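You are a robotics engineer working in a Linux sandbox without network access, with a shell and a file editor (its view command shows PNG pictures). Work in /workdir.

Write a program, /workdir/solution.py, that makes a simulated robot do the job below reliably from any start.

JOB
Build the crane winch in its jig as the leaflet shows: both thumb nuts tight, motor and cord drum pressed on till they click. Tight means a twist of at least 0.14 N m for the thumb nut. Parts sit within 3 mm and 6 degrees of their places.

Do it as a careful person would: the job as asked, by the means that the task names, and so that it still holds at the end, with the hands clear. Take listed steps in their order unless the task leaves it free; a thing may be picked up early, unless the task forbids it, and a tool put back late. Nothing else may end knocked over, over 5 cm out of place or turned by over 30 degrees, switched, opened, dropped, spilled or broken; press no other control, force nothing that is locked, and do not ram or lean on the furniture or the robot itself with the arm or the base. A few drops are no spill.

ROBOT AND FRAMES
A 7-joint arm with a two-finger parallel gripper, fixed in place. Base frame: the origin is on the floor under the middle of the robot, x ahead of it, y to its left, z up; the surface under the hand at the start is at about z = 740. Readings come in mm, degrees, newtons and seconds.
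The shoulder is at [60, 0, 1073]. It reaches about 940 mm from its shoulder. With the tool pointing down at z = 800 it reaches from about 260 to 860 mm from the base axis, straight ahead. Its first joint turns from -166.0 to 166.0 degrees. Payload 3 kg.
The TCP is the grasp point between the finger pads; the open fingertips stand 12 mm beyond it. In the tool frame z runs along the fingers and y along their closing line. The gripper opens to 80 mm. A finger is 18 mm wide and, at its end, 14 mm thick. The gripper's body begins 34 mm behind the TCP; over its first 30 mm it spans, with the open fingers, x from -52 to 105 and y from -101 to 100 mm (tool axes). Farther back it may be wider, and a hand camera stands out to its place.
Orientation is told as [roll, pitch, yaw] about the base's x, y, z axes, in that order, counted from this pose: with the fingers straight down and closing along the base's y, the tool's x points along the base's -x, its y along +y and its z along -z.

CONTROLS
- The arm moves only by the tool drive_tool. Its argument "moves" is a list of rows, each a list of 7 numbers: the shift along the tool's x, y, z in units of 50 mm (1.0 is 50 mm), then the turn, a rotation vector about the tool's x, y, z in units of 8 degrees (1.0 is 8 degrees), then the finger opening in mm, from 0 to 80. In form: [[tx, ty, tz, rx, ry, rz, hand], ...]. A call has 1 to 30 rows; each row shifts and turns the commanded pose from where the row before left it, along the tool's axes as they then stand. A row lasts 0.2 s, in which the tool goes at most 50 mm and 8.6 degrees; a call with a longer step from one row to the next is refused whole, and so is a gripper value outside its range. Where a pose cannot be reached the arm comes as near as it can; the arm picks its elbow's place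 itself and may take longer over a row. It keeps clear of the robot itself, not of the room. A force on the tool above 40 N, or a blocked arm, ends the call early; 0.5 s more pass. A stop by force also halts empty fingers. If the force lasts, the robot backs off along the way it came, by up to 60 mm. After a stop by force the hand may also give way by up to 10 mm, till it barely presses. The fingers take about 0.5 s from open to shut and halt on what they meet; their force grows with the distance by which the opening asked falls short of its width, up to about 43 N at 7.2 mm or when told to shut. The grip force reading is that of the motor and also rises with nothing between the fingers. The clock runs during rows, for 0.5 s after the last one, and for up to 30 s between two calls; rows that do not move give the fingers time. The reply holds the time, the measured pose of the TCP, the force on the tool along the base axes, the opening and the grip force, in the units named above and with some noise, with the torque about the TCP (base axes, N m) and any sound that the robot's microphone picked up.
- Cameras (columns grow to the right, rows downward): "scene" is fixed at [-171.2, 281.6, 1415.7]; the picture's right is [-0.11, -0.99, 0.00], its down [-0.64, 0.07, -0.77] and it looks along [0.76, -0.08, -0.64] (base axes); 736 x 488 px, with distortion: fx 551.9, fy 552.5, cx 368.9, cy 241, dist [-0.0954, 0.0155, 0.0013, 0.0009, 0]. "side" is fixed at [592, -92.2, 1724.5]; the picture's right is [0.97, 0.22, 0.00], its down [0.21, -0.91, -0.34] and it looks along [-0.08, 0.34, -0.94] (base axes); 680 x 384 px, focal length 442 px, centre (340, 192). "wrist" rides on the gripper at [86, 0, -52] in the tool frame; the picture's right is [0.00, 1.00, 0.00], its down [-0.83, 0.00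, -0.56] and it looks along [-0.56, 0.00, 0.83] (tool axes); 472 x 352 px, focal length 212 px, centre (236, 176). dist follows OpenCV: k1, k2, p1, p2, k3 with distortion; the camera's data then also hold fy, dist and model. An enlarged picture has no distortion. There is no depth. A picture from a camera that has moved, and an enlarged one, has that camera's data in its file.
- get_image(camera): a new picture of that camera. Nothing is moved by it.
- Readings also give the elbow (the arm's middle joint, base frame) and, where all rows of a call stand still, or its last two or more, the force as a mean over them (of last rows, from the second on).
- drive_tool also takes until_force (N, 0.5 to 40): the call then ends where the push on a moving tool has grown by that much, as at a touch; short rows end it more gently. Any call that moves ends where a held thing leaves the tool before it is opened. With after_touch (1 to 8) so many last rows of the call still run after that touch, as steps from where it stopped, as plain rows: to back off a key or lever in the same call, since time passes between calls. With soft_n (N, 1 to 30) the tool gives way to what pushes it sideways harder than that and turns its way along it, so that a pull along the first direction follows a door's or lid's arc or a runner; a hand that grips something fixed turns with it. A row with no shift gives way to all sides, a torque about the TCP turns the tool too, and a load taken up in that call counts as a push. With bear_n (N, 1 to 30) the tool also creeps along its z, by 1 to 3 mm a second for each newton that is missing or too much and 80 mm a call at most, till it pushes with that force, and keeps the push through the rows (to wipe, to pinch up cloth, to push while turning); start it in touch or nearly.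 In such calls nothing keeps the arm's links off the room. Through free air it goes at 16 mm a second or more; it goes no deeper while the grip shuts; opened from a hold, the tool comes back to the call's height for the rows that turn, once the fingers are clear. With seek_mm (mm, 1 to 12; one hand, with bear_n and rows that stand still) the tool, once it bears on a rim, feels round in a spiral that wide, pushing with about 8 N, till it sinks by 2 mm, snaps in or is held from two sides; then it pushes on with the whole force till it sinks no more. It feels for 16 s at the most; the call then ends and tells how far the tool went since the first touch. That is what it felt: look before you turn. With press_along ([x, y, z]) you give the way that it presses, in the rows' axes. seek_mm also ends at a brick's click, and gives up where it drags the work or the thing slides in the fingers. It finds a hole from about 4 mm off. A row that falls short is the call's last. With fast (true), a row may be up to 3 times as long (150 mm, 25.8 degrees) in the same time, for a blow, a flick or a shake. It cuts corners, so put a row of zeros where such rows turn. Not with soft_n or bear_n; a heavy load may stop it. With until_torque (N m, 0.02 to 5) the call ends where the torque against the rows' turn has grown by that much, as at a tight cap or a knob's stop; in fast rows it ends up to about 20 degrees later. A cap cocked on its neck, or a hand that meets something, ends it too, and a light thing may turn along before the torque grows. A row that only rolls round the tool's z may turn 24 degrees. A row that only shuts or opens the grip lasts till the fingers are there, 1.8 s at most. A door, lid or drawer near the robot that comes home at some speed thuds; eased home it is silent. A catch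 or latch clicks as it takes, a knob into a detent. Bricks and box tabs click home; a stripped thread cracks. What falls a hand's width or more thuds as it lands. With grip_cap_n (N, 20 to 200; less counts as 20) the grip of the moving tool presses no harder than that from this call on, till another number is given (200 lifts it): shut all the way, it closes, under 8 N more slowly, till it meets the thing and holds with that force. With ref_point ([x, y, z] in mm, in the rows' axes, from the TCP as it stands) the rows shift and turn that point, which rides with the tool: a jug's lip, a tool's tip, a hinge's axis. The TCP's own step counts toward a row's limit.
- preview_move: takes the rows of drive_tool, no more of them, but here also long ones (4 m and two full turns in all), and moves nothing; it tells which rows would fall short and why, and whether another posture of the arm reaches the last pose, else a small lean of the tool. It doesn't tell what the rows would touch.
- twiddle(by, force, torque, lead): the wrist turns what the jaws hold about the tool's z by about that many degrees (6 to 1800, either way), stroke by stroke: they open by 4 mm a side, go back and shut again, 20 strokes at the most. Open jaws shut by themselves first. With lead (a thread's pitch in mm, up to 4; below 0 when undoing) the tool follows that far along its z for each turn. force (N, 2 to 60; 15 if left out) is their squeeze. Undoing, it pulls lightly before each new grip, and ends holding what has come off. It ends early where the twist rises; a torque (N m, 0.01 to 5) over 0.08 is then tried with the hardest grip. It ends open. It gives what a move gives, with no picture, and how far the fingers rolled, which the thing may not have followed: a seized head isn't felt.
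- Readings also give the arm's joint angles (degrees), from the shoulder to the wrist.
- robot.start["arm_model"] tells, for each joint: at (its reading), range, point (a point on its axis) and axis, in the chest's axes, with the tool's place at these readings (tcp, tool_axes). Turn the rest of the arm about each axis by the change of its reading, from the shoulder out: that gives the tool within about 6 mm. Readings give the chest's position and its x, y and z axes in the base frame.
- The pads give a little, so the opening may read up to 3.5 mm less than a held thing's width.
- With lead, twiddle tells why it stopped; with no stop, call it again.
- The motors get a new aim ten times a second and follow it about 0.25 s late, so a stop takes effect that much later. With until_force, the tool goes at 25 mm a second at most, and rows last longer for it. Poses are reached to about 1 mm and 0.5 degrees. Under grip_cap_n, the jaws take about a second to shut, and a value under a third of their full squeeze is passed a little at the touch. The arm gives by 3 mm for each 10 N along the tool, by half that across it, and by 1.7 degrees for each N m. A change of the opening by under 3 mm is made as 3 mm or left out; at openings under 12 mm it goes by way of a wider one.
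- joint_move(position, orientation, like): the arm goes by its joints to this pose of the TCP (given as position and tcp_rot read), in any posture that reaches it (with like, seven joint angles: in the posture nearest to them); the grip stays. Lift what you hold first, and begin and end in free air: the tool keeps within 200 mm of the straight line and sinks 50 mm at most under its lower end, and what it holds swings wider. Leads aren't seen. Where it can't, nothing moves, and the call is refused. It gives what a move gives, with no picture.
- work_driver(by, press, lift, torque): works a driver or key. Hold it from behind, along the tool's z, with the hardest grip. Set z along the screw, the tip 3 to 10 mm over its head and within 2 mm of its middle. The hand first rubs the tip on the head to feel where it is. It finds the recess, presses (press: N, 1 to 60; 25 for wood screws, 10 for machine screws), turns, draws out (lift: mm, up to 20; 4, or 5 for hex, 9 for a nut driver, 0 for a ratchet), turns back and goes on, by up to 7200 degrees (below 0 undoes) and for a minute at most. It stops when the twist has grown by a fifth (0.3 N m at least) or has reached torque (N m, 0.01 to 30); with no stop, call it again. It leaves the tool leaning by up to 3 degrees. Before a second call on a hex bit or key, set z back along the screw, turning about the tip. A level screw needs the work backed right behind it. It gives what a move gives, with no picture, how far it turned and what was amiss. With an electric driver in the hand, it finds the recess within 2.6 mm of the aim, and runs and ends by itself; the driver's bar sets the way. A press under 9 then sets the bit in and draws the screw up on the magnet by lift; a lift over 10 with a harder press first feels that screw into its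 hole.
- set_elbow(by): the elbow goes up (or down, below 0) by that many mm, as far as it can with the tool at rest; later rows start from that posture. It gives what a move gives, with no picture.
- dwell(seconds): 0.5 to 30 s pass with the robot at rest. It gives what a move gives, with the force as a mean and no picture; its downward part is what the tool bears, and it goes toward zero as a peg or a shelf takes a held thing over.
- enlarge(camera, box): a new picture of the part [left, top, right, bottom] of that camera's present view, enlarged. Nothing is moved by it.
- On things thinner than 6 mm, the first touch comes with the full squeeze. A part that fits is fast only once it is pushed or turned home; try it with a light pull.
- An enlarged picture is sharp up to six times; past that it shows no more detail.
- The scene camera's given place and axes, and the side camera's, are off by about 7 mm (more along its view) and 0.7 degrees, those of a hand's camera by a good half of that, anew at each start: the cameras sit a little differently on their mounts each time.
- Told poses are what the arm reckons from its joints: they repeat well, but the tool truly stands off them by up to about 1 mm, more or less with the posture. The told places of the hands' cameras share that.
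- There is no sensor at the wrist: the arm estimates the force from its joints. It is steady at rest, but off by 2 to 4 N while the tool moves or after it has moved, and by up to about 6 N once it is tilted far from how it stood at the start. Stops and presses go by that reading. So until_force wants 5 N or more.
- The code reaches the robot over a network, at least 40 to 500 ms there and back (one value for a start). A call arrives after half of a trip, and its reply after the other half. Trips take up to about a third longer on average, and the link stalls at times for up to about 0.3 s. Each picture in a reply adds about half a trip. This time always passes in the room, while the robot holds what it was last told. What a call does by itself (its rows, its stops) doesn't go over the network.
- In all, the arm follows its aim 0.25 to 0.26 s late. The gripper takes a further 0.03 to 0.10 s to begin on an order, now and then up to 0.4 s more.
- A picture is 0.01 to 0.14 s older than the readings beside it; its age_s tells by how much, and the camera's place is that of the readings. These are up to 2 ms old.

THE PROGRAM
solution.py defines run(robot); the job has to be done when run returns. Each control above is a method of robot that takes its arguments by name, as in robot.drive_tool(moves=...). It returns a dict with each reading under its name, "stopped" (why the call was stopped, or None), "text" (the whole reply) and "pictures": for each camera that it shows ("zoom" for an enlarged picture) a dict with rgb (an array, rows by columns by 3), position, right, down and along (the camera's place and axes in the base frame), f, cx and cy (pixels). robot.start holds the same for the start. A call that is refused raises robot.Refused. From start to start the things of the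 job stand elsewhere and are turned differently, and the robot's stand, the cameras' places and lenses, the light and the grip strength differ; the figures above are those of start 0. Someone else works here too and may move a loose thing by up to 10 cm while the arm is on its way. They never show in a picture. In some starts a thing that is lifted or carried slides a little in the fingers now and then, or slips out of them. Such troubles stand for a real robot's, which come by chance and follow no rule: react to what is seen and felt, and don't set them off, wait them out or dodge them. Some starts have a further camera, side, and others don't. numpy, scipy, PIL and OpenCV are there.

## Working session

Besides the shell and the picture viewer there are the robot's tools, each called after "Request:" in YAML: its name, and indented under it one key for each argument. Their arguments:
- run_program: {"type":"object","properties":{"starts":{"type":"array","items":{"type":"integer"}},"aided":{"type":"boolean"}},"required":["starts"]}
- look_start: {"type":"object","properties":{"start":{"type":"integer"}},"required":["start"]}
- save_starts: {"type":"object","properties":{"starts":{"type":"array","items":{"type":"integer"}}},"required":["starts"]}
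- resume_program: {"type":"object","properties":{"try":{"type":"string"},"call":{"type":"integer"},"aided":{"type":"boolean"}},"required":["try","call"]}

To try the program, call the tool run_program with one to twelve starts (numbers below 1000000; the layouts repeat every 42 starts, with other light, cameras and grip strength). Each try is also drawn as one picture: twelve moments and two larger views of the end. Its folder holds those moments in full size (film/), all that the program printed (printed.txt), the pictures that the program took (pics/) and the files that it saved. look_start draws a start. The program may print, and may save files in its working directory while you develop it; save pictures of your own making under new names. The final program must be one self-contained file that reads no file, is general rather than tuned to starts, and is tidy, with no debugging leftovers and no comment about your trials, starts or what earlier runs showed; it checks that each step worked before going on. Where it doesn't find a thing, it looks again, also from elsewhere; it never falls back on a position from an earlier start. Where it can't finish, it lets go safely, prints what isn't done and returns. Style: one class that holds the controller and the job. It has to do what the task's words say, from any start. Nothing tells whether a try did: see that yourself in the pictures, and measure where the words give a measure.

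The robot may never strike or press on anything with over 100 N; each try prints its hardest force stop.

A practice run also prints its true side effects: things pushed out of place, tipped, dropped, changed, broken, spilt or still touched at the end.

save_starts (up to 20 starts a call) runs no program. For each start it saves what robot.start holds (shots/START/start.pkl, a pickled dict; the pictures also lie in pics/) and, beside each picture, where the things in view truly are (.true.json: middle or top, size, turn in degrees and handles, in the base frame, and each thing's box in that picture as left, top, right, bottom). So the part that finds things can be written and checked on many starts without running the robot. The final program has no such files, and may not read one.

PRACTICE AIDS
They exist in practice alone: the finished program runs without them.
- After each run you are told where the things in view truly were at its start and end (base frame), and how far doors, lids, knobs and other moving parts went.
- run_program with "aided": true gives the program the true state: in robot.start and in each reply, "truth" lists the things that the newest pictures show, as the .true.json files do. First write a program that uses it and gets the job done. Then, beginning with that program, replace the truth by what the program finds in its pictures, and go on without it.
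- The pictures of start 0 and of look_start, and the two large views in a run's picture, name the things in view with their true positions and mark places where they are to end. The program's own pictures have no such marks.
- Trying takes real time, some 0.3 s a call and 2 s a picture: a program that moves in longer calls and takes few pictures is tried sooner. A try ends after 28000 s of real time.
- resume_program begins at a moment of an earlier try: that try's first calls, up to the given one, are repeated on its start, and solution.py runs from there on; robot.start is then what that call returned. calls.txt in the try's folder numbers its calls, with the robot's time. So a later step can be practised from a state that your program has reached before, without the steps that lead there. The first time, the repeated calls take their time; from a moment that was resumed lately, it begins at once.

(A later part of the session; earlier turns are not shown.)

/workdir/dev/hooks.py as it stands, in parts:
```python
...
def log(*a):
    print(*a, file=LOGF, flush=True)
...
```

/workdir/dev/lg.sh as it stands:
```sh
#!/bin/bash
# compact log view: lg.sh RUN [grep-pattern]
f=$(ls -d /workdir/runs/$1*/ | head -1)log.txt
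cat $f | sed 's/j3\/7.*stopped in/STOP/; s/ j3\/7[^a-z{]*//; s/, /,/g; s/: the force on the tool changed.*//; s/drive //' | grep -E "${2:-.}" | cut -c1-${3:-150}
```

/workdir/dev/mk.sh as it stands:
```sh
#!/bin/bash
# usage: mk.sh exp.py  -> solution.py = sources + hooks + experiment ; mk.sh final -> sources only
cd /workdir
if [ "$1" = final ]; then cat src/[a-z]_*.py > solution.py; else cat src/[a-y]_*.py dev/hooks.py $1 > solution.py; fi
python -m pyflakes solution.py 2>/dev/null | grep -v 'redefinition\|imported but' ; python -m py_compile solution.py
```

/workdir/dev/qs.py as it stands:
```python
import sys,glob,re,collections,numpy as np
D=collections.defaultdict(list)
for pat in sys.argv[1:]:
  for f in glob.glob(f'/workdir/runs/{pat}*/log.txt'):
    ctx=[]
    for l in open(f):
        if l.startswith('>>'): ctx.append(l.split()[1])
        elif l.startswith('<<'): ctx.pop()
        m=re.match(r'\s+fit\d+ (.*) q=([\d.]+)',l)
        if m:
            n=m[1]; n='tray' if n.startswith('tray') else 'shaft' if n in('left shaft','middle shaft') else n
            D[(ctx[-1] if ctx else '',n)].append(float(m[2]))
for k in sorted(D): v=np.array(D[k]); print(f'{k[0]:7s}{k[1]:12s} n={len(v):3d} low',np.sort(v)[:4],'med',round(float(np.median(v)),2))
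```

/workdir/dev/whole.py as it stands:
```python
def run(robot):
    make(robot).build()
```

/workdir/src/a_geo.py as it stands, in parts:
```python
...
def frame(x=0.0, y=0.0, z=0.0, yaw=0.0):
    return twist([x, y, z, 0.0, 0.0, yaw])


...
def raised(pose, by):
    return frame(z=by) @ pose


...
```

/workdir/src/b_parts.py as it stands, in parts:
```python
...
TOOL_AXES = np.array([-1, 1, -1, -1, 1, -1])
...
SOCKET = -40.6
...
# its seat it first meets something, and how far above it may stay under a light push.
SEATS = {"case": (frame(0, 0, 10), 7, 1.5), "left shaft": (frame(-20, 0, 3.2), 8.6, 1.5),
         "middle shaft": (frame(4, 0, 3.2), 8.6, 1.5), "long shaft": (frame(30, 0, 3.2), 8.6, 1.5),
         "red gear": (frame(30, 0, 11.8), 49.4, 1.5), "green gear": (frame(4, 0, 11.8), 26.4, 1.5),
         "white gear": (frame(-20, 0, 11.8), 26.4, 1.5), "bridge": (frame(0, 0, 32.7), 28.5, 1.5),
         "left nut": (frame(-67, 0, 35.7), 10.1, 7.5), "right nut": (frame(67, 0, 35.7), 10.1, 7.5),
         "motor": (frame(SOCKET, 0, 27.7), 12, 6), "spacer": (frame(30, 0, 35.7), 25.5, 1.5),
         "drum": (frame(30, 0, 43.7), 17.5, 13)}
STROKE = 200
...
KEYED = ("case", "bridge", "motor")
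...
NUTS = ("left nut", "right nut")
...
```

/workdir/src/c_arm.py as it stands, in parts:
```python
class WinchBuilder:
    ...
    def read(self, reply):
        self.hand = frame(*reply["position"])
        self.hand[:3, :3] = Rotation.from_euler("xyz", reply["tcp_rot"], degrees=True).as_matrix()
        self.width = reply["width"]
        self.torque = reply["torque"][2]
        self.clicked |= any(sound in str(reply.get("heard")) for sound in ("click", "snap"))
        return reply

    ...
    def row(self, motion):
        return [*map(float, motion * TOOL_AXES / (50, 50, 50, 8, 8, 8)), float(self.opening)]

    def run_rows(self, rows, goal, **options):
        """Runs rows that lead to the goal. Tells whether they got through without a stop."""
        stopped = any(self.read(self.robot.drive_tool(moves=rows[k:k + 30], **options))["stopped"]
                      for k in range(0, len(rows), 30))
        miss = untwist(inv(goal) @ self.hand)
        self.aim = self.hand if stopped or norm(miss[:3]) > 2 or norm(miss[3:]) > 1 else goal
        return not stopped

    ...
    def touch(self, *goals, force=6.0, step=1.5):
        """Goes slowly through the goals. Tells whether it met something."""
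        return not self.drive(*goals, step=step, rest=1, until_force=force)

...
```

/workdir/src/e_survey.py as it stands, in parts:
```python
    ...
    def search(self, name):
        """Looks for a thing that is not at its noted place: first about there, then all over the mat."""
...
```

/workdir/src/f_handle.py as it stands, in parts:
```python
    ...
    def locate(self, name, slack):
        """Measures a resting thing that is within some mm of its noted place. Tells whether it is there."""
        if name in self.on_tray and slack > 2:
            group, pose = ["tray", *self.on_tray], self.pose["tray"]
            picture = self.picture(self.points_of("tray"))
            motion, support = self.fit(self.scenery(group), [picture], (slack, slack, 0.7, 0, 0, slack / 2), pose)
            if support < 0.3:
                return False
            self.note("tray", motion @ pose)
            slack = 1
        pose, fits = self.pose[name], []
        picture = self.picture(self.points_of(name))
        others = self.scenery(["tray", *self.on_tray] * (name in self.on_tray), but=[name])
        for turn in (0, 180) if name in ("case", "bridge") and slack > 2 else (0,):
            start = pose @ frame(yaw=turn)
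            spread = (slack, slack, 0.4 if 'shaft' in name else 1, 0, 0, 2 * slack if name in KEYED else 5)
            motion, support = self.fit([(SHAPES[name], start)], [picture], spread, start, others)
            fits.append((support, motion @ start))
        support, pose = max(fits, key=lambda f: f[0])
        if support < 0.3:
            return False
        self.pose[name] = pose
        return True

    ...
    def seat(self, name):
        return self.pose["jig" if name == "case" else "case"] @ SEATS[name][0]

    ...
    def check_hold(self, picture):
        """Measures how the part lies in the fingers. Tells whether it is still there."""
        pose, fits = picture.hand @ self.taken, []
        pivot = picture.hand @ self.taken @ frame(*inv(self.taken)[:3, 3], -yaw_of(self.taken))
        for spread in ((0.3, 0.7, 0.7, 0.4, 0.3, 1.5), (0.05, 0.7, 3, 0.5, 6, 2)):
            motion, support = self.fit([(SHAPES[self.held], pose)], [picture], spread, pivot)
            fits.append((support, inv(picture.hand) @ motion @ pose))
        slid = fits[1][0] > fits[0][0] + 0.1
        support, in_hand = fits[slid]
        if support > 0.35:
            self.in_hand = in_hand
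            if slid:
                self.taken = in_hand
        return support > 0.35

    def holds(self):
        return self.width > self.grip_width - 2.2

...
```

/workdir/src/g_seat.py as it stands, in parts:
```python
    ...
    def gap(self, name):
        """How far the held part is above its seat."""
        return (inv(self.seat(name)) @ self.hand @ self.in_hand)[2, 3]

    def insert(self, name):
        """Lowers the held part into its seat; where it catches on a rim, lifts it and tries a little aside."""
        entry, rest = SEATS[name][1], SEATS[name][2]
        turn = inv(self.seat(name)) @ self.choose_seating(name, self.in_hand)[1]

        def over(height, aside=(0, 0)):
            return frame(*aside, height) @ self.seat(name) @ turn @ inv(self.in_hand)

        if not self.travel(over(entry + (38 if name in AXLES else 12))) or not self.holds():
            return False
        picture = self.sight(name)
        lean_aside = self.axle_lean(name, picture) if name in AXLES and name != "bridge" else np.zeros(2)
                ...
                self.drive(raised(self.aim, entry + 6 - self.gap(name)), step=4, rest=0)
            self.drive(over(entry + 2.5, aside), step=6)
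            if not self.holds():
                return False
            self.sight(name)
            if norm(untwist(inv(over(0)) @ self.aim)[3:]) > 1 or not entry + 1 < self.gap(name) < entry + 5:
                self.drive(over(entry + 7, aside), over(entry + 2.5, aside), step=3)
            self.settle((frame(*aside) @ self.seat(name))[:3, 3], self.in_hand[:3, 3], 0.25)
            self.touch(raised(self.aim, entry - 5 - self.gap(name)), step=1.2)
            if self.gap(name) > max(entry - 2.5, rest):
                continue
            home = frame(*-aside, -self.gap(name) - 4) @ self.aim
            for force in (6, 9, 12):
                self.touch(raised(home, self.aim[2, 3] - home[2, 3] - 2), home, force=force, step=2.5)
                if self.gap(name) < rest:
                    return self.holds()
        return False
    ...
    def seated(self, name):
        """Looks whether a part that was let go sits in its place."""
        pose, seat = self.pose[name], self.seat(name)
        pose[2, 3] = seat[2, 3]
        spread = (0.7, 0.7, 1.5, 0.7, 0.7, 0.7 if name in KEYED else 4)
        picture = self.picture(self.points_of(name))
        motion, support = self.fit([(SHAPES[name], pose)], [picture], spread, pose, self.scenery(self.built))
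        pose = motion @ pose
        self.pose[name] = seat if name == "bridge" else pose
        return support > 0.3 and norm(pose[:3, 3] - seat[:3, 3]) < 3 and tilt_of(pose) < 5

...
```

View /workdir/dev/m1.png

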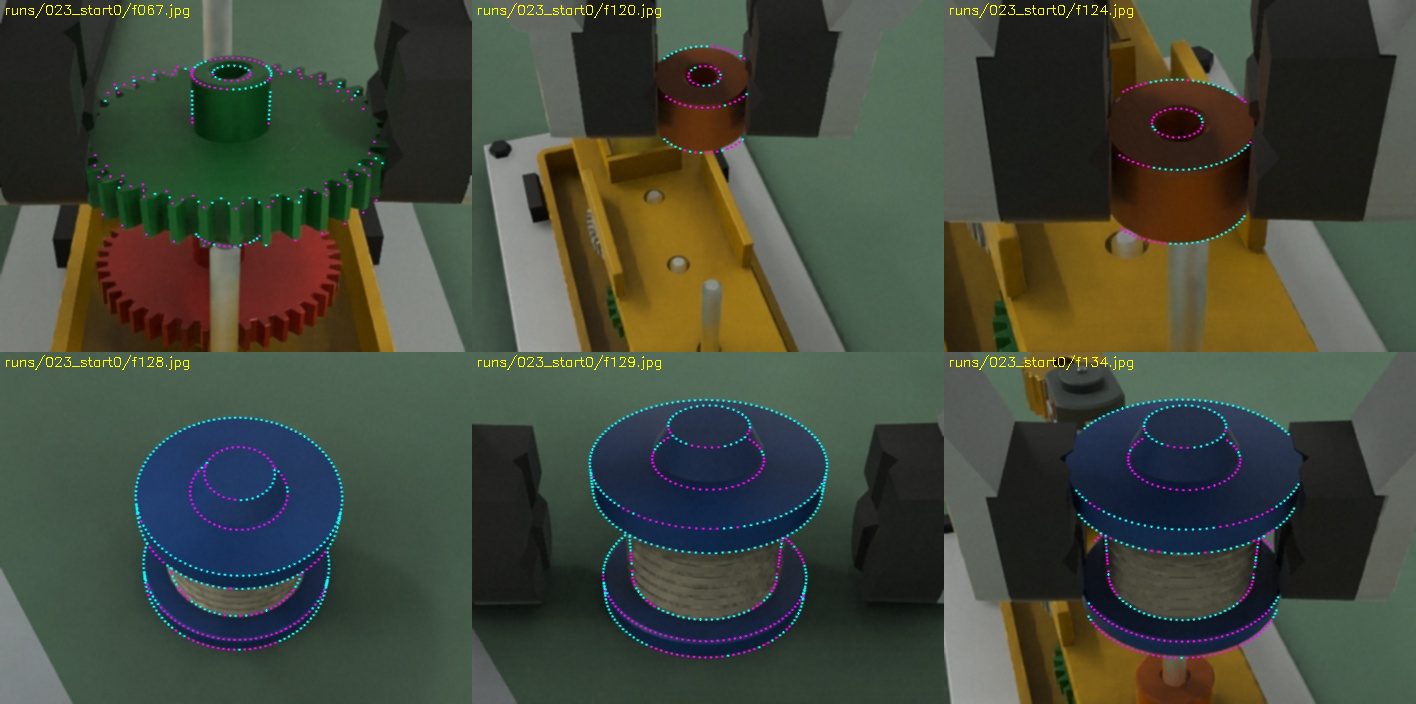

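```bash
cd /workdir; python - <<'EOF'
p='src/f_handle.py'; s=open(p).read()
s=s.replace("((0.3, 0.7, 0.7, 0.4, 0.3, 1.5), (0.05, 0.7, 3, 0.5, 6, 2))","((0.3, 0.7, 0.7, 1, 0.4, 1.5), (0.05, 0.7, 3, 1, 6, 2))")
open(p,'w').write(s)
p='src/b_parts.py'; s=open(p).read()
s=s.replace('"motor": (frame(SOCKET, 0, 27.7), 12, 6)','"motor": (frame(SOCKET, 0, 27.7), 10.5, 5)').replace('"drum": (frame(30, 0, 43.7), 17.5, 13)','"drum": (frame(30, 0, 45), 16.2, 5)')
s=s.replace('"bridge": (frame(0, 0, 32.7), 28.5, 1.5)','"bridge": (frame(0, 0, 32.7), 28.5, 2.5)').replace('25.5, 1.5)','25.5, 2.5)').replace(', 1.5), "left shaft"',', 2), "left shaft"')
s=s.replace('8.6, 1.5)','8.6, 2)').replace('.4, 1.5)','.4, 2)')
open(p,'w').write(s)
p='src/g_seat.py'; s=open(p).read()
a=s.index("            self.touch(raised(self.aim, entry - 5"); b=s.index("        return False\n\n    def press_home")
s=s[:a]+'''            if self.lower(name, aside):
                return self.holds()
'''+s[b:]
s=s.replace("        entry, rest = SEATS[name][1], SEATS[name][2]\n","        entry = SEATS[name][1]\n")
s=s.replace('''    def insert(self, name):
''','''    def feel_about(self):
        """Presses the held part on what stops it and feels round for the hole."""
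        down = [float(v) for v in -self.hand[2, :3] * TOOL_AXES[:3]]
        self.run_rows([self.row(np.zeros(6))] * 3, self.aim, bear_n=9, seek_mm=2.5, press_along=down)
        self.aim = self.hand

    def lower(self, name, aside):
        """Lowers the held part by touch, first where it stands, then toward its seat. Tells whether it went in."""
        _, entry, rest = SEATS[name]
        self.touch(raised(self.aim, entry - 5 - self.gap(name)), step=1.2)
        if self.gap(name) > entry - 2.5 and name not in NUTS:
            return False
        home = frame(*-aside, -self.gap(name) - 4) @ self.aim
        for force in (6, 9, 12):
            self.touch(raised(home, self.aim[2, 3] - home[2, 3] - 2), home, force=force, step=2.5)
            if self.gap(name) < rest:
                return True
        self.feel_about()
        # A nut that has begun to take its thread would lift the whole case with it.
        return self.gap(name) < (entry - 1.3 if name in NUTS else rest)

    def insert(self, name):
''')
s=s.replace("0.7 if name in KEYED else 4)","0.7 if name in KEYED else 5)")
open(p,'w').write(s)
EOF
dev/mk.sh dev/whole.py
cat > dev/sum.sh <<'EOF'
#!/bin/bash
# one-paragraph summary per run folder
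for d in /workdir/runs/$1*/; do echo "== $(basename $d): $(tail -1 $d/calls.txt | cut -c1-14) | $(cat $d/printed.txt | cut -c1-150 | tail -2)"
python - $d <<'PY'
import sys,re
out=[];pecks=0;cur='';last=''
for l in open(sys.argv[1]+'log.txt'):
    l=l.strip()
    if l.startswith('#'):
        last=l.split()[0]
        if "'until_force': 6.0" in l and 'n' in l: pecks+=1
        if 'seek_mm' in l: out.append(f'seek({cur}){last}')
        if 'stopped' in l and 'as much as was asked' not in l and 'until_force' not in l: out.append(f'STOP{last}:'+l[l.index('stopped'):][:70])
        if 'out of reach' in l: out.append(f'reach{last}')
        m=re.search(r' g ([\d.]+)',l)
        if cur=='case' and m and float(m[1])>10 and not any(o.startswith('grip') for o in out): out.append('grip'+m[1])
    if l.startswith('>> mount'): cur=l[9:]
    if l.startswith('>> insert'): pecks=0
    if l.startswith('<< insert') and (pecks>1 or 'False' in l): out.append(f'{l[3:]} x{pecks}')
    if re.match(r'<< (pick|seated|press_home|tighten|mount).*False',l) and 'insert' not in l: out.append(l[3:]+last)
    if l.startswith(('>> search','>> put_down')): out.append(l[3:]+last)
    if l.startswith('NIP'): out.append(l)
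    if l.startswith('HEARD') and not(cur in('motor','drum') and 'snap' in l): out.append(l+last)
print('   ','; '.join(out)[:1500])
PY
done
EOF
chmod +x dev/sum.sh; dev/sum.sh 023
```

```text
== 023_start0: 290 496.3 s dr | The winch is built.
    grip42.5
== 023_start1: 352 487.5 s dr | The winch is built.
    grip28.7; insert left nut True gap 6.2 x6; insert motor True gap 3.3 x2; reach#292; reach#293; reach#295; reach#296; reach#298; reach#299; reach#301; reach#302; reach#304; reach#305; reach#307; reach#315
```

Request:
run_program:
  starts: [2,3,4,5]
  aided: true

```text
start 2: the program ran to its end; ended at 725 s after 360 calls; force stops 0; side effects: none; picture: runs/024_start2/film.png
truly, at the start (base frame, mm): winch case middle [522.0, 489.0, 763.0], turned -148.0 degrees; long shaft middle [818.0, 184.0, 775.0], turned 122.0 degrees; red gear middle [815.0, 94.0, 756.0], turned 122.0 degrees; green gear middle [850.0, 39.0, 756.0], turned 122.0 degrees; white gear middle [781.0, 149.0, 756.0], turned 122.0 degrees; bridge plate middle [332.0, 398.0, 746.0], turned -89.0 degrees; spacer middle [613.0, 397.0, 744.0], turned -62.0 degrees; thumb nut middle [687.0, 353.0, 747.0], turned -75.0 degrees; thumb nut middle [735.0, 305.0, 747.0], turned 123.0 degrees; winch motor middle [891.0, 61.0, 766.0], turned -58.0 degrees; cord drum middle [562.0, 18.0, 752.0], turned 18.0 degrees
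truly, at the end (base frame, mm): winch case middle [595.0, 277.0, 773.0], turned -45.0 degrees; long shaft middle [620.0, 252.0, 782.0], turned 141.0 degrees; short shaft middle [602.0, 271.0, 770.0], turned 146.0 degrees; short shaft middle [585.0, 288.0, 770.0], turned 147.0 degrees; red gear middle [620.0, 252.0, 772.0], turned 151.0 degrees; green gear middle [602.0, 271.0, 772.0], turned 106.0 degrees; white gear middle [585.0, 288.0, 772.0], turned 151.0 degrees; bridge plate middle [599.0, 273.0, 789.0], turned -45.0 degrees; spacer middle [613.0, 397.0, 744.0], turned -62.0 degrees; thumb nut middle [687.0, 353.0, 747.0], turned -75.0 degrees; thumb nut middle [552.0, 322.0, 793.0], turned 124.0 degrees; winch motor middle [891.0, 62.0, 766.0], turned -58.0 degrees; cord drum middle [562.0, 18.0, 752.0], turned 18.0 degrees; leaflet middle [856.0, 421.0, 873.0], turned -43.0 degrees; gear stand middle [833.0, 105.0, 749.0], turned -58.0 degrees
Stopped: the left nut does not get tight. Not done: left nut, right nut, motor, spacer, drum.

start 3: the program ran to its end; ended at 258 s after 114 calls; force stops 0; side effects: none; picture: runs/024_start3/film.png
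truly, at the start (base frame, mm): winch case middle [15.0, 569.0, 763.0], turned -143.0 degrees; long shaft middle [457.0, 493.0, 775.0], turned -152.0 degrees; red gear middle [547.0, 483.0, 756.0], turned -152.0 degrees; green gear middle [604.0, 514.0, 756.0], turned -152.0 degrees; white gear middle [489.0, 453.0, 756.0], turned -152.0 degrees; bridge plate middle [333.0, 384.0, 746.0], turned -155.0 degrees; spacer middle [123.0, 350.0, 744.0], turned 141.0 degrees; thumb nut middle [133.0, 613.0, 747.0], turned 167.0 degrees; thumb nut middle [139.0, 572.0, 747.0], turned -114.0 degrees; winch motor middle [585.0, 557.0, 766.0], turned 28.0 degrees; cord drum middle [491.0, 306.0, 752.0], turned 165.0 degrees; centre column middle [-250.0, 517.0, 801.0], turned 0.0 degrees
truly, at the end (base frame, mm): winch case middle [275.0, 517.0, 773.0], turned 0.0 degrees; long shaft middle [394.0, 512.0, 749.0], turned -139.0 degrees; red gear middle [547.0, 483.0, 756.0], turned -152.0 degrees; green gear middle [604.0, 514.0, 756.0], turned -152.0 degrees; white gear middle [489.0, 453.0, 756.0], turned -152.0 degrees; bridge plate middle [333.0, 384.0, 746.0], turned -155.0 degrees; spacer middle [123.0, 350.0, 744.0], turned 141.0 degrees; thumb nut middle [133.0, 613.0, 747.0], turned 167.0 degrees; thumb nut middle [139.0, 572.0, 747.0], turned -114.0 degrees; winch motor middle [585.0, 557.0, 766.0], turned 28.0 degrees; cord drum middle [491.0, 306.0, 752.0], turned 165.0 degrees
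Stopped: the long shaft was not found. Not done: long shaft, red gear, green gear, white gear, bridge, left nut, right nut, motor, spacer, drum.

start 4: the program ran to its end; ended at 945 s after 533 calls; force stops 0; side effects: none; picture: runs/024_start4/film.png
truly, at the start (base frame, mm): winch case middle [658.0, 283.0, 763.0], turned 139.0 degrees; long shaft middle [739.0, 54.0, 775.0], turned 113.0 degrees; red gear middle [722.0, -35.0, 756.0], turned 113.0 degrees; green gear middle [747.0, -94.0, 756.0], turned 113.0 degrees; white gear middle [697.0, 25.0, 756.0], turned 113.0 degrees; bridge plate middle [424.0, 437.0, 746.0], turned -148.0 degrees; spacer middle [817.0, 115.0, 744.0], turned -101.0 degrees; thumb nut middle [452.0, 130.0, 747.0], turned -60.0 degrees; thumb nut middle [458.0, 310.0, 747.0], turned 60.0 degrees; winch motor middle [792.0, -79.0, 766.0], turned -67.0 degrees; cord drum middle [547.0, -3.0, 752.0], turned 100.0 degrees
truly, at the end (base frame, mm): winch case middle [596.0, 206.0, 773.0], turned -45.0 degrees; short shaft middle [585.0, 217.0, 770.0], turned -137.0 degrees; red gear middle [621.0, 181.0, 772.0], turned 112.0 degrees; green gear middle [602.0, 200.0, 772.0], turned 94.0 degrees; white gear middle [585.0, 216.0, 772.0], turned 96.0 degrees; bridge plate middle [600.0, 202.0, 789.0], turned -45.0 degrees; thumb nut middle [647.0, 155.0, 793.0], turned -126.0 degrees; thumb nut middle [552.0, 250.0, 793.0], turned -18.0 degrees; winch motor middle [571.0, 231.0, 796.0], turned -45.0 degrees; cord drum middle [621.0, 181.0, 807.0], turned 114.0 degrees; leaflet middle [803.0, 393.0, 873.0], turned -50.0 degrees; gear stand middle [739.0, -26.0, 749.0], turned -67.0 degrees
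The winch is built.

start 5: the program ran to its end; ended at 633 s after 379 calls; force stops 0; side effects: none; picture: runs/024_start5/film.png
truly, at the start (base frame, mm): winch case middle [434.0, 438.0, 763.0], turned 113.0 degrees; long shaft middle [721.0, 144.0, 775.0], turned 115.0 degrees; short shaft middle [741.0, 103.0, 763.0], turned 115.0 degrees; short shaft middle [760.0, 62.0, 763.0], turned 115.0 degrees; red gear middle [708.0, 55.0, 756.0], turned 115.0 degrees; green gear middle [736.0, -4.0, 756.0], turned 115.0 degrees; white gear middle [680.0, 113.0, 756.0], turned 115.0 degrees; bridge plate middle [354.0, 254.0, 746.0], turned -165.0 degrees; spacer middle [473.0, 171.0, 744.0], turned 44.0 degrees; thumb nut middle [453.0, 55.0, 747.0], turned -98.0 degrees; thumb nut middle [684.0, 319.0, 747.0], turned -137.0 degrees; winch motor middle [780.0, 13.0, 766.0], turned -65.0 degrees; cord drum middle [428.0, 132.0, 752.0], turned -159.0 degrees; leaflet middle [707.0, 484.0, 873.0], turned -42.0 degrees; centre column middle [189.0, 613.0, 801.0], turned -45.0 degrees; collar middle [125.0, 556.0, 744.0], turned 135.0 degrees
truly, at the end (base frame, mm): winch case middle [560.0, 242.0, 773.0], turned -45.0 degrees; short shaft middle [549.0, 253.0, 770.0], turned -168.0 degrees; red gear middle [585.0, 218.0, 772.0], turned 102.0 degrees; green gear middle [566.0, 236.0, 772.0], turned 90.0 degrees; white gear middle [550.0, 253.0, 772.0], turned 90.0 degrees; bridge plate middle [564.0, 239.0, 789.0], turned -45.0 degrees; thumb nut middle [516.0, 286.0, 793.0], turned -117.0 degrees; thumb nut middle [611.0, 192.0, 793.0], turned -152.0 degrees; winch motor middle [535.0, 267.0, 796.0], turned -46.0 degrees; cord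 drum middle [585.0, 218.0, 807.0], turned -159.0 degrees; gear stand middle [726.0, 63.0, 749.0], turned -65.0 degrees; leaflet middle [707.0, 484.0, 873.0], turned -42.0 degrees
The winch is built.
```

```bash
cd /workdir; dev/sum.sh 024; for d in runs/024*/; do ls -la --time-style=full-iso $d | awk '{print substr($7,1,8),$9}' | grep 'jpg' | sed -n '1p;$p' | tr '\n' ' '; done
```

```text
== 024_start2: 360 724.8 s dr | Stopped: the left nut does not get tight. Not done: left nut, right nut, motor, spacer, drum.
    grip31.7; NIP 0.04 0.16; NIP 0.01 0.12; NIP 0.01 0.09; NIP -0.0 0.08; NIP 0.01 0.08; tighten left nut False#358
== 024_start3: 114 257.6 s dr | Stopped: the long shaft was not found. Not done: long shaft, red gear, green gear, white gear, bridge, left nut, right nut, motor, spacer, drum.
    grip25.8; STOP#96:stopped in row 8: the held thing left the tool; the commanded pose is; insert long shaft False gap 50.6 x0; put_down#96; search long shaft#98
== 024_start4: 533 945.4 s dr | The winch is built.
    grip37.3; NIP 0.08 0.2; NIP 0.12 0.17; NIP 0.06 0.15; NIP -0.03 0.24; NIP 0.1 0.21; NIP 0.01 0.22; insert motor True gap 2.9 x7
== 024_start5: 379 633.4 s dr | The winch is built.
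    grip36.0; insert red gear True gap 0.2 x2; NIP -0.07 0.12; NIP -0.04 0.2; insert motor True gap 1.1 x2
01:10:14 f001.jpg 01:17:39 f101.jpg 01:10:15 f001.jpg 01:13:49 f041.jpg 01:10:14 f001.jpg 01:34:17 f157.jpg 01:10:14 f001.jpg 01:26:19 f145.jpg 
```

```bash
cd /workdir
python - <<'EOF'
import re,glob
for d in ('024_start2','024_start4','024_start5'):
    print(d); on=False; row=[]
    for l in open(f'/workdir/runs/{d}/log.txt'):
        if l.startswith('>> tighten'): on=True; print(' ',l.strip())
        if l.startswith('<< tighten'): on=False
        if on and l.startswith('#'):
            m=re.match(r'#(\d+) t\d+ drive n(\d+).* p \[(.*?)\] \[(.*?)\] F \[(.*?)\] T (\S+) w (\S+) g (\S+)',l)
            if m[2]=='2' and float(m[8])>10: row.append(f"{m[6]}/{m[7]}"); last=m
        if on and 'NIP' in l: print('    ',last[1],' '.join(row),'p',last[3],'F',last[5],l.strip()); row=[]
EOF
dev/lg.sh 024_start3 '.' 170 | sed -n '/>> mount long/,/>> search/p' | tail -22
```

```text
024_start2
  >> tighten left nut
     239 0.11/19.1 0.28/19.1 0.23/19.1 0.04/19.1 0.02/19.1 0.25/18.8 p -65.91, 0.28, 64.9 F 0.7, -0.2, -0.2 NIP 0.04 0.16
     267 0.21/18.8 0.16/19.1 0.32/19.1 0.05/19.1 -0.01/18.8 0.0/18.8 p -65.84, 0.07, 65.3 F -1.1, -1.2, -1.6 NIP 0.01 0.12
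     295 0.12/18.8 0.18/18.8 0.15/19.1 -0.04/19.1 -0.01/19.1 0.15/19.1 p -64.92, -0.0, 65.0 F 0.9, -1.6, -1.3 NIP 0.01 0.09
     326 -0.1/18.5 0.16/18.5 0.19/18.8 0.17/18.8 0.07/18.8 -0.02/18.8 p -66.13, 0.35, 66.4 F -2.5, -0.5, 2.8 NIP -0.0 0.08
     357 0.16/18.5 0.06/18.5 0.05/18.5 0.22/18.8 0.06/18.8 -0.05/18.8 p -66.05, 0.28, 66.4 F 0.8, -1.7, 2.4 NIP 0.01 0.08
024_start4
  >> tighten left nut
     246 0.15/18.6 0.16/18.9 0.25/18.9 0.25/18.9 0.22/19.0 0.16/18.9 p -66.18, -0.06, 64.1 F 0.9, 0.5, -1.7 NIP 0.08 0.2
     275 0.27/18.7 0.11/18.6 0.14/18.9 0.24/18.9 0.18/19.0 0.09/19.0 p -66.67, 0.58, 64.1 F 0.5, 1.9, 1.0 NIP 0.12 0.17
     303 0.17/18.6 0.04/18.6 0.09/18.9 0.19/18.9 0.17/18.9 0.26/19.0 p -66.53, 0.44, 64.2 F 1.3, 2.3, 1.0 NIP 0.06 0.15
     334 0.29/18.6 0.21/18.6 0.18/18.6 0.25/18.9 0.24/18.9 0.24/18.9 p -66.95, 0.86, 63.9 F 0.7, 1.6, 0.3 NIP -0.03 0.24
  >> tighten right nut
     393 0.02/18.9 0.22/18.9 0.23/18.9 0.35/18.6 0.22/18.6 0.2/18.6 p 67.32, -0.75, 65.2 F 1.6, 0.5, 0.6 NIP 0.1 0.21
     423 0.34/19.0 0.25/18.9 0.14/18.9 0.22/18.9 0.2/18.6 0.14/18.7 p 67.39, -0.82, 65.3 F 0.7, 0.4, 0.7 NIP 0.01 0.22
024_start5
  >> tighten left nut
     248 0.06/18.8 0.11/18.8 0.16/18.5 0.13/18.8 0.11/18.5 0.15/18.8 p -66.19, 0.32, 64.7 F 0.5, -0.9, 0.4 NIP -0.07 0.12
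  >> tighten right nut
     304 0.24/18.5 0.15/18.5 0.12/18.8 0.19/18.8 0.23/19.0 0.25/19.0 p 67.39, -0.1, 64.6 F 0.7, -1.1, -0.7 NIP -0.04 0.2
>> mount long shaft
>> pick long shaft
#87 t183 n8  p [176.47,-23.26,104.5] [0.0,0.1,72.8] F [0.4,-1.0,-1.2] T 0.13 w 20.3 g 0.0
   fit39 tray+long shaft+red gear+green gear+whit q=0.80 d [-0.07,-0.39,-0.05,0.0,-0.0,0.0] at [257.42,-15.32,0.24] 27.9 tilt 0.0
   fit40 long shaft q=0.74 d [-0.08,-0.46,-0.03,-0.0,-0.0,0.0] at [177.0,-23.84,6.21] 27.9 tilt 0.0
#90 t186 n2  p [176.58,-24.16,79.0] [0.0,0.1,72.8] F [-1.1,-1.5,-1.7] T 0.04 w 20.3 g 0.1
#91 t188 n5 {'until_force': 10} p [176.48,-24.76,58.3] [0.0,0.1,72.8] F [-1.6,-1.7,-1.7] T 0.21 w 20.3 g 0.0
   fit41 long shaft q=0.74 d [-0.0,0.15,0.1,0.0,0.0,0.0] at [176.93,-23.71,6.31] 27.9 tilt 0.0
#93 t191 n7  p [176.77,-23.06,58.9] [0.0,0.1,72.8] F [-2.1,-1.3,-1.5] T -0.1 w 20.3 g 0.0
#94 t193 n3  p [176.77,-22.96,58.5] [0.0,0.1,72.8] F [-1.9,-1.4,-1.4] T -0.08 w 3.1 g 25.8
#95 t195 n7  p [177.17,-22.95,83.3] [0.0,0.1,72.8] F [-0.5,-1.3,-2.0] T 0.09 w 3.1 g 26.3
<< pick long shaft True 
>> insert long shaft
#96 t198 n12  p [39.46,-0.74,116.1] [-0.2,0.4,88.9] F [-0.9,-1.5,-1.5] T 0.0 w 0.0 g 18.8 STOP row 8: the held thing left the tool; the commanded pose is  
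<< insert long shaft False gap 50.6
>> put_down
#97 t200 n3  p [39.36,-0.74,116.1] [-0.1,0.4,88.9] F [-1.3,-1.2,-1.7] T 0.14 w 11.0 g 0.2
#98 t202 n5  p [39.46,-1.04,161.2] [-0.1,0.4,88.8] F [0.2,-1.0,-1.6] T -0.02 w 11.0 g 0.1
<< put_down  
>> search long shaft
```

```bash
cd /workdir; dev/lg.sh 024_start2 '.' 140 | sed -n '/>> tighten left/,/NIP/p' | cut -c1-120 | awk 'NR<5 || NR>14'
```

```text
>> tighten left nut
#204 t357 n10  p [-66.2,0.56,69.3] [-0.1,-0.2,223.1] F [0.6,-0.1,-0.1] T 0.01 w 28.7 g 0.1
#205 t363 n22  p [-65.63,1.13,69.4] [0.2,-0.1,223.6] F [-1.2,-1.2,0.6] T 0.09 w 28.1 g 0.0
#206 t368 n22  p [-65.42,0.21,69.0] [0.0,-0.6,223.6] F [0.5,0.4,-0.3] T 0.1 w 28.1 g 0.0
#217 t426 n7  p [-65.42,0.63,65.4] [0.0,-0.6,195.4] F [0.4,-0.6,-1.6] T 0.13 w 28.4 g 0.0
#218 t428 n2  p [-65.77,1.27,65.3] [0.1,0.0,190.4] F [0.6,-0.9,0.0] T 0.09 w 28.4 g 0.0
#219 t429 n2  p [-65.91,1.27,65.1] [0.1,-0.1,185.4] F [0.1,0.4,0.0] T 0.01 w 28.4 g 0.1
#220 t430 n2  p [-65.49,1.13,65.0] [0.2,-0.1,180.4] F [-0.5,0.7,-0.4] T 0.21 w 28.4 g 0.0
#221 t431 n2  p [-66.41,0.63,65.0] [0.2,-0.1,175.5] F [0.6,0.2,-0.9] T -0.08 w 28.4 g 0.1
#222 t432 n2  p [-65.98,0.49,64.9] [0.2,-0.1,170.4] F [0.6,-0.5,0.3] T -0.03 w 28.4 g 0.1
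#223 t434 n2  p [-65.98,0.49,64.8] [0.2,-0.1,165.5] F [0.7,0.0,0.9] T 0.02 w 28.4 g 0.0
#224 t436 n6  p [-65.77,0.84,65.1] [0.4,-0.3,195.3] F [-0.1,0.8,-1.7] T 0.11 w 28.4 g 0.1
#225 t437 n3  p [-65.84,0.77,65.1] [0.3,-0.3,195.2] F [0.2,0.8,-1.7] T 0.12 w 19.1 g 32.3
#226 t439 n7  p [-65.98,0.35,64.9] [0.2,-0.3,165.5] F [0.2,-1.1,0.2] T 0.16 w 18.5 g 32.3
#227 t441 n3  p [-65.98,0.35,64.9] [0.2,-0.3,165.4] F [0.3,-0.9,0.2] T 0.04 w 28.7 g 0.0
#228 t443 n6  p [-66.2,0.98,64.7] [0.2,-0.1,195.5] F [-0.2,-0.1,0.2] T 0.02 w 28.7 g 0.1
#229 t445 n3  p [-66.13,0.91,64.7] [0.2,-0.1,195.4] F [-0.6,-0.6,-0.3] T 0.08 w 19.1 g 31.6
#230 t447 n7  p [-65.91,0.28,64.6] [0.1,-0.2,165.7] F [1.2,-1.4,-1.2] T 0.05 w 18.8 g 32.1
#231 t448 n3  p [-65.91,0.28,64.6] [0.1,-0.2,165.1] F [0.5,-1.6,-1.1] T 0.0 w 28.1 g 0.1
#232 t450 n6  p [-65.56,0.35,65.0] [0.2,-0.4,195.4] F [0.0,0.3,-0.5] T -0.08 w 28.1 g 0.1
#233 t452 n3  p [-65.7,0.35,64.9] [0.2,-0.4,195.4] F [0.2,0.2,-1.0] T -0.06 w 18.8 g 31.4
#234 t453 n2  p [-65.91,0.7,64.9] [0.2,-0.4,190.7] F [1.3,-0.8,0.1] T 0.11 w 19.1 g 32.1
#235 t454 n2  p [-65.91,0.56,64.9] [0.1,-0.4,185.8] F [0.3,-0.5,-1.1] T 0.28 w 19.1 g 31.9
#236 t456 n2  p [-65.84,0.49,64.9] [0.1,-0.4,180.5] F [-1.4,0.4,0.2] T 0.23 w 19.1 g 31.6
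#237 t457 n2  p [-65.63,0.42,64.9] [0.3,-0.3,175.7] F [-0.3,-0.4,-1.2] T 0.04 w 19.1 g 32.0
#238 t458 n2  p [-65.77,0.42,65.0] [0.2,-0.3,170.5] F [0.6,-1.6,-0.1] T 0.02 w 19.1 g 31.9
#239 t459 n2  p [-65.91,0.28,64.9] [0.2,-0.4,165.8] F [0.7,-0.2,-0.2] T 0.25 w 18.8 g 32.8
#240 t461 n3  p [-65.91,0.28,64.9] [0.2,-0.4,165.3] F [1.2,-0.3,-0.4] T 0.15 w 28.1 g 0.0
   NIP 0.04 0.16
```

```bash
cd /workdir && ls && wc -l src/*.py && ls dev
```

```text
__pycache__
dev
pics
runs
shots
solution.py
src
start0
  175 src/a_geo.py
   93 src/b_parts.py
  125 src/c_arm.py
  187 src/d_vision.py
  116 src/e_survey.py
  143 src/f_handle.py
  151 src/g_seat.py
   42 src/h_job.py
    3 src/z_run.py
 1035 total
P1.pkl
P2.pkl
P3.pkl
P4.pkl
base0.py
base1.py
camu.py
col.py
f1.py
f2.py
f3.py
f4.py
fitd.py
geo.py
hooks.py
lg.sh
m1.png
m2.png
mk.sh
models_dev.py
mont.py
off.py
pk.py
qs.py
quick.py
rect.py
sum.sh
t1.py
t2.py
t3.py
t4.py
t5.py
tr.py
whole.py
x.py
```

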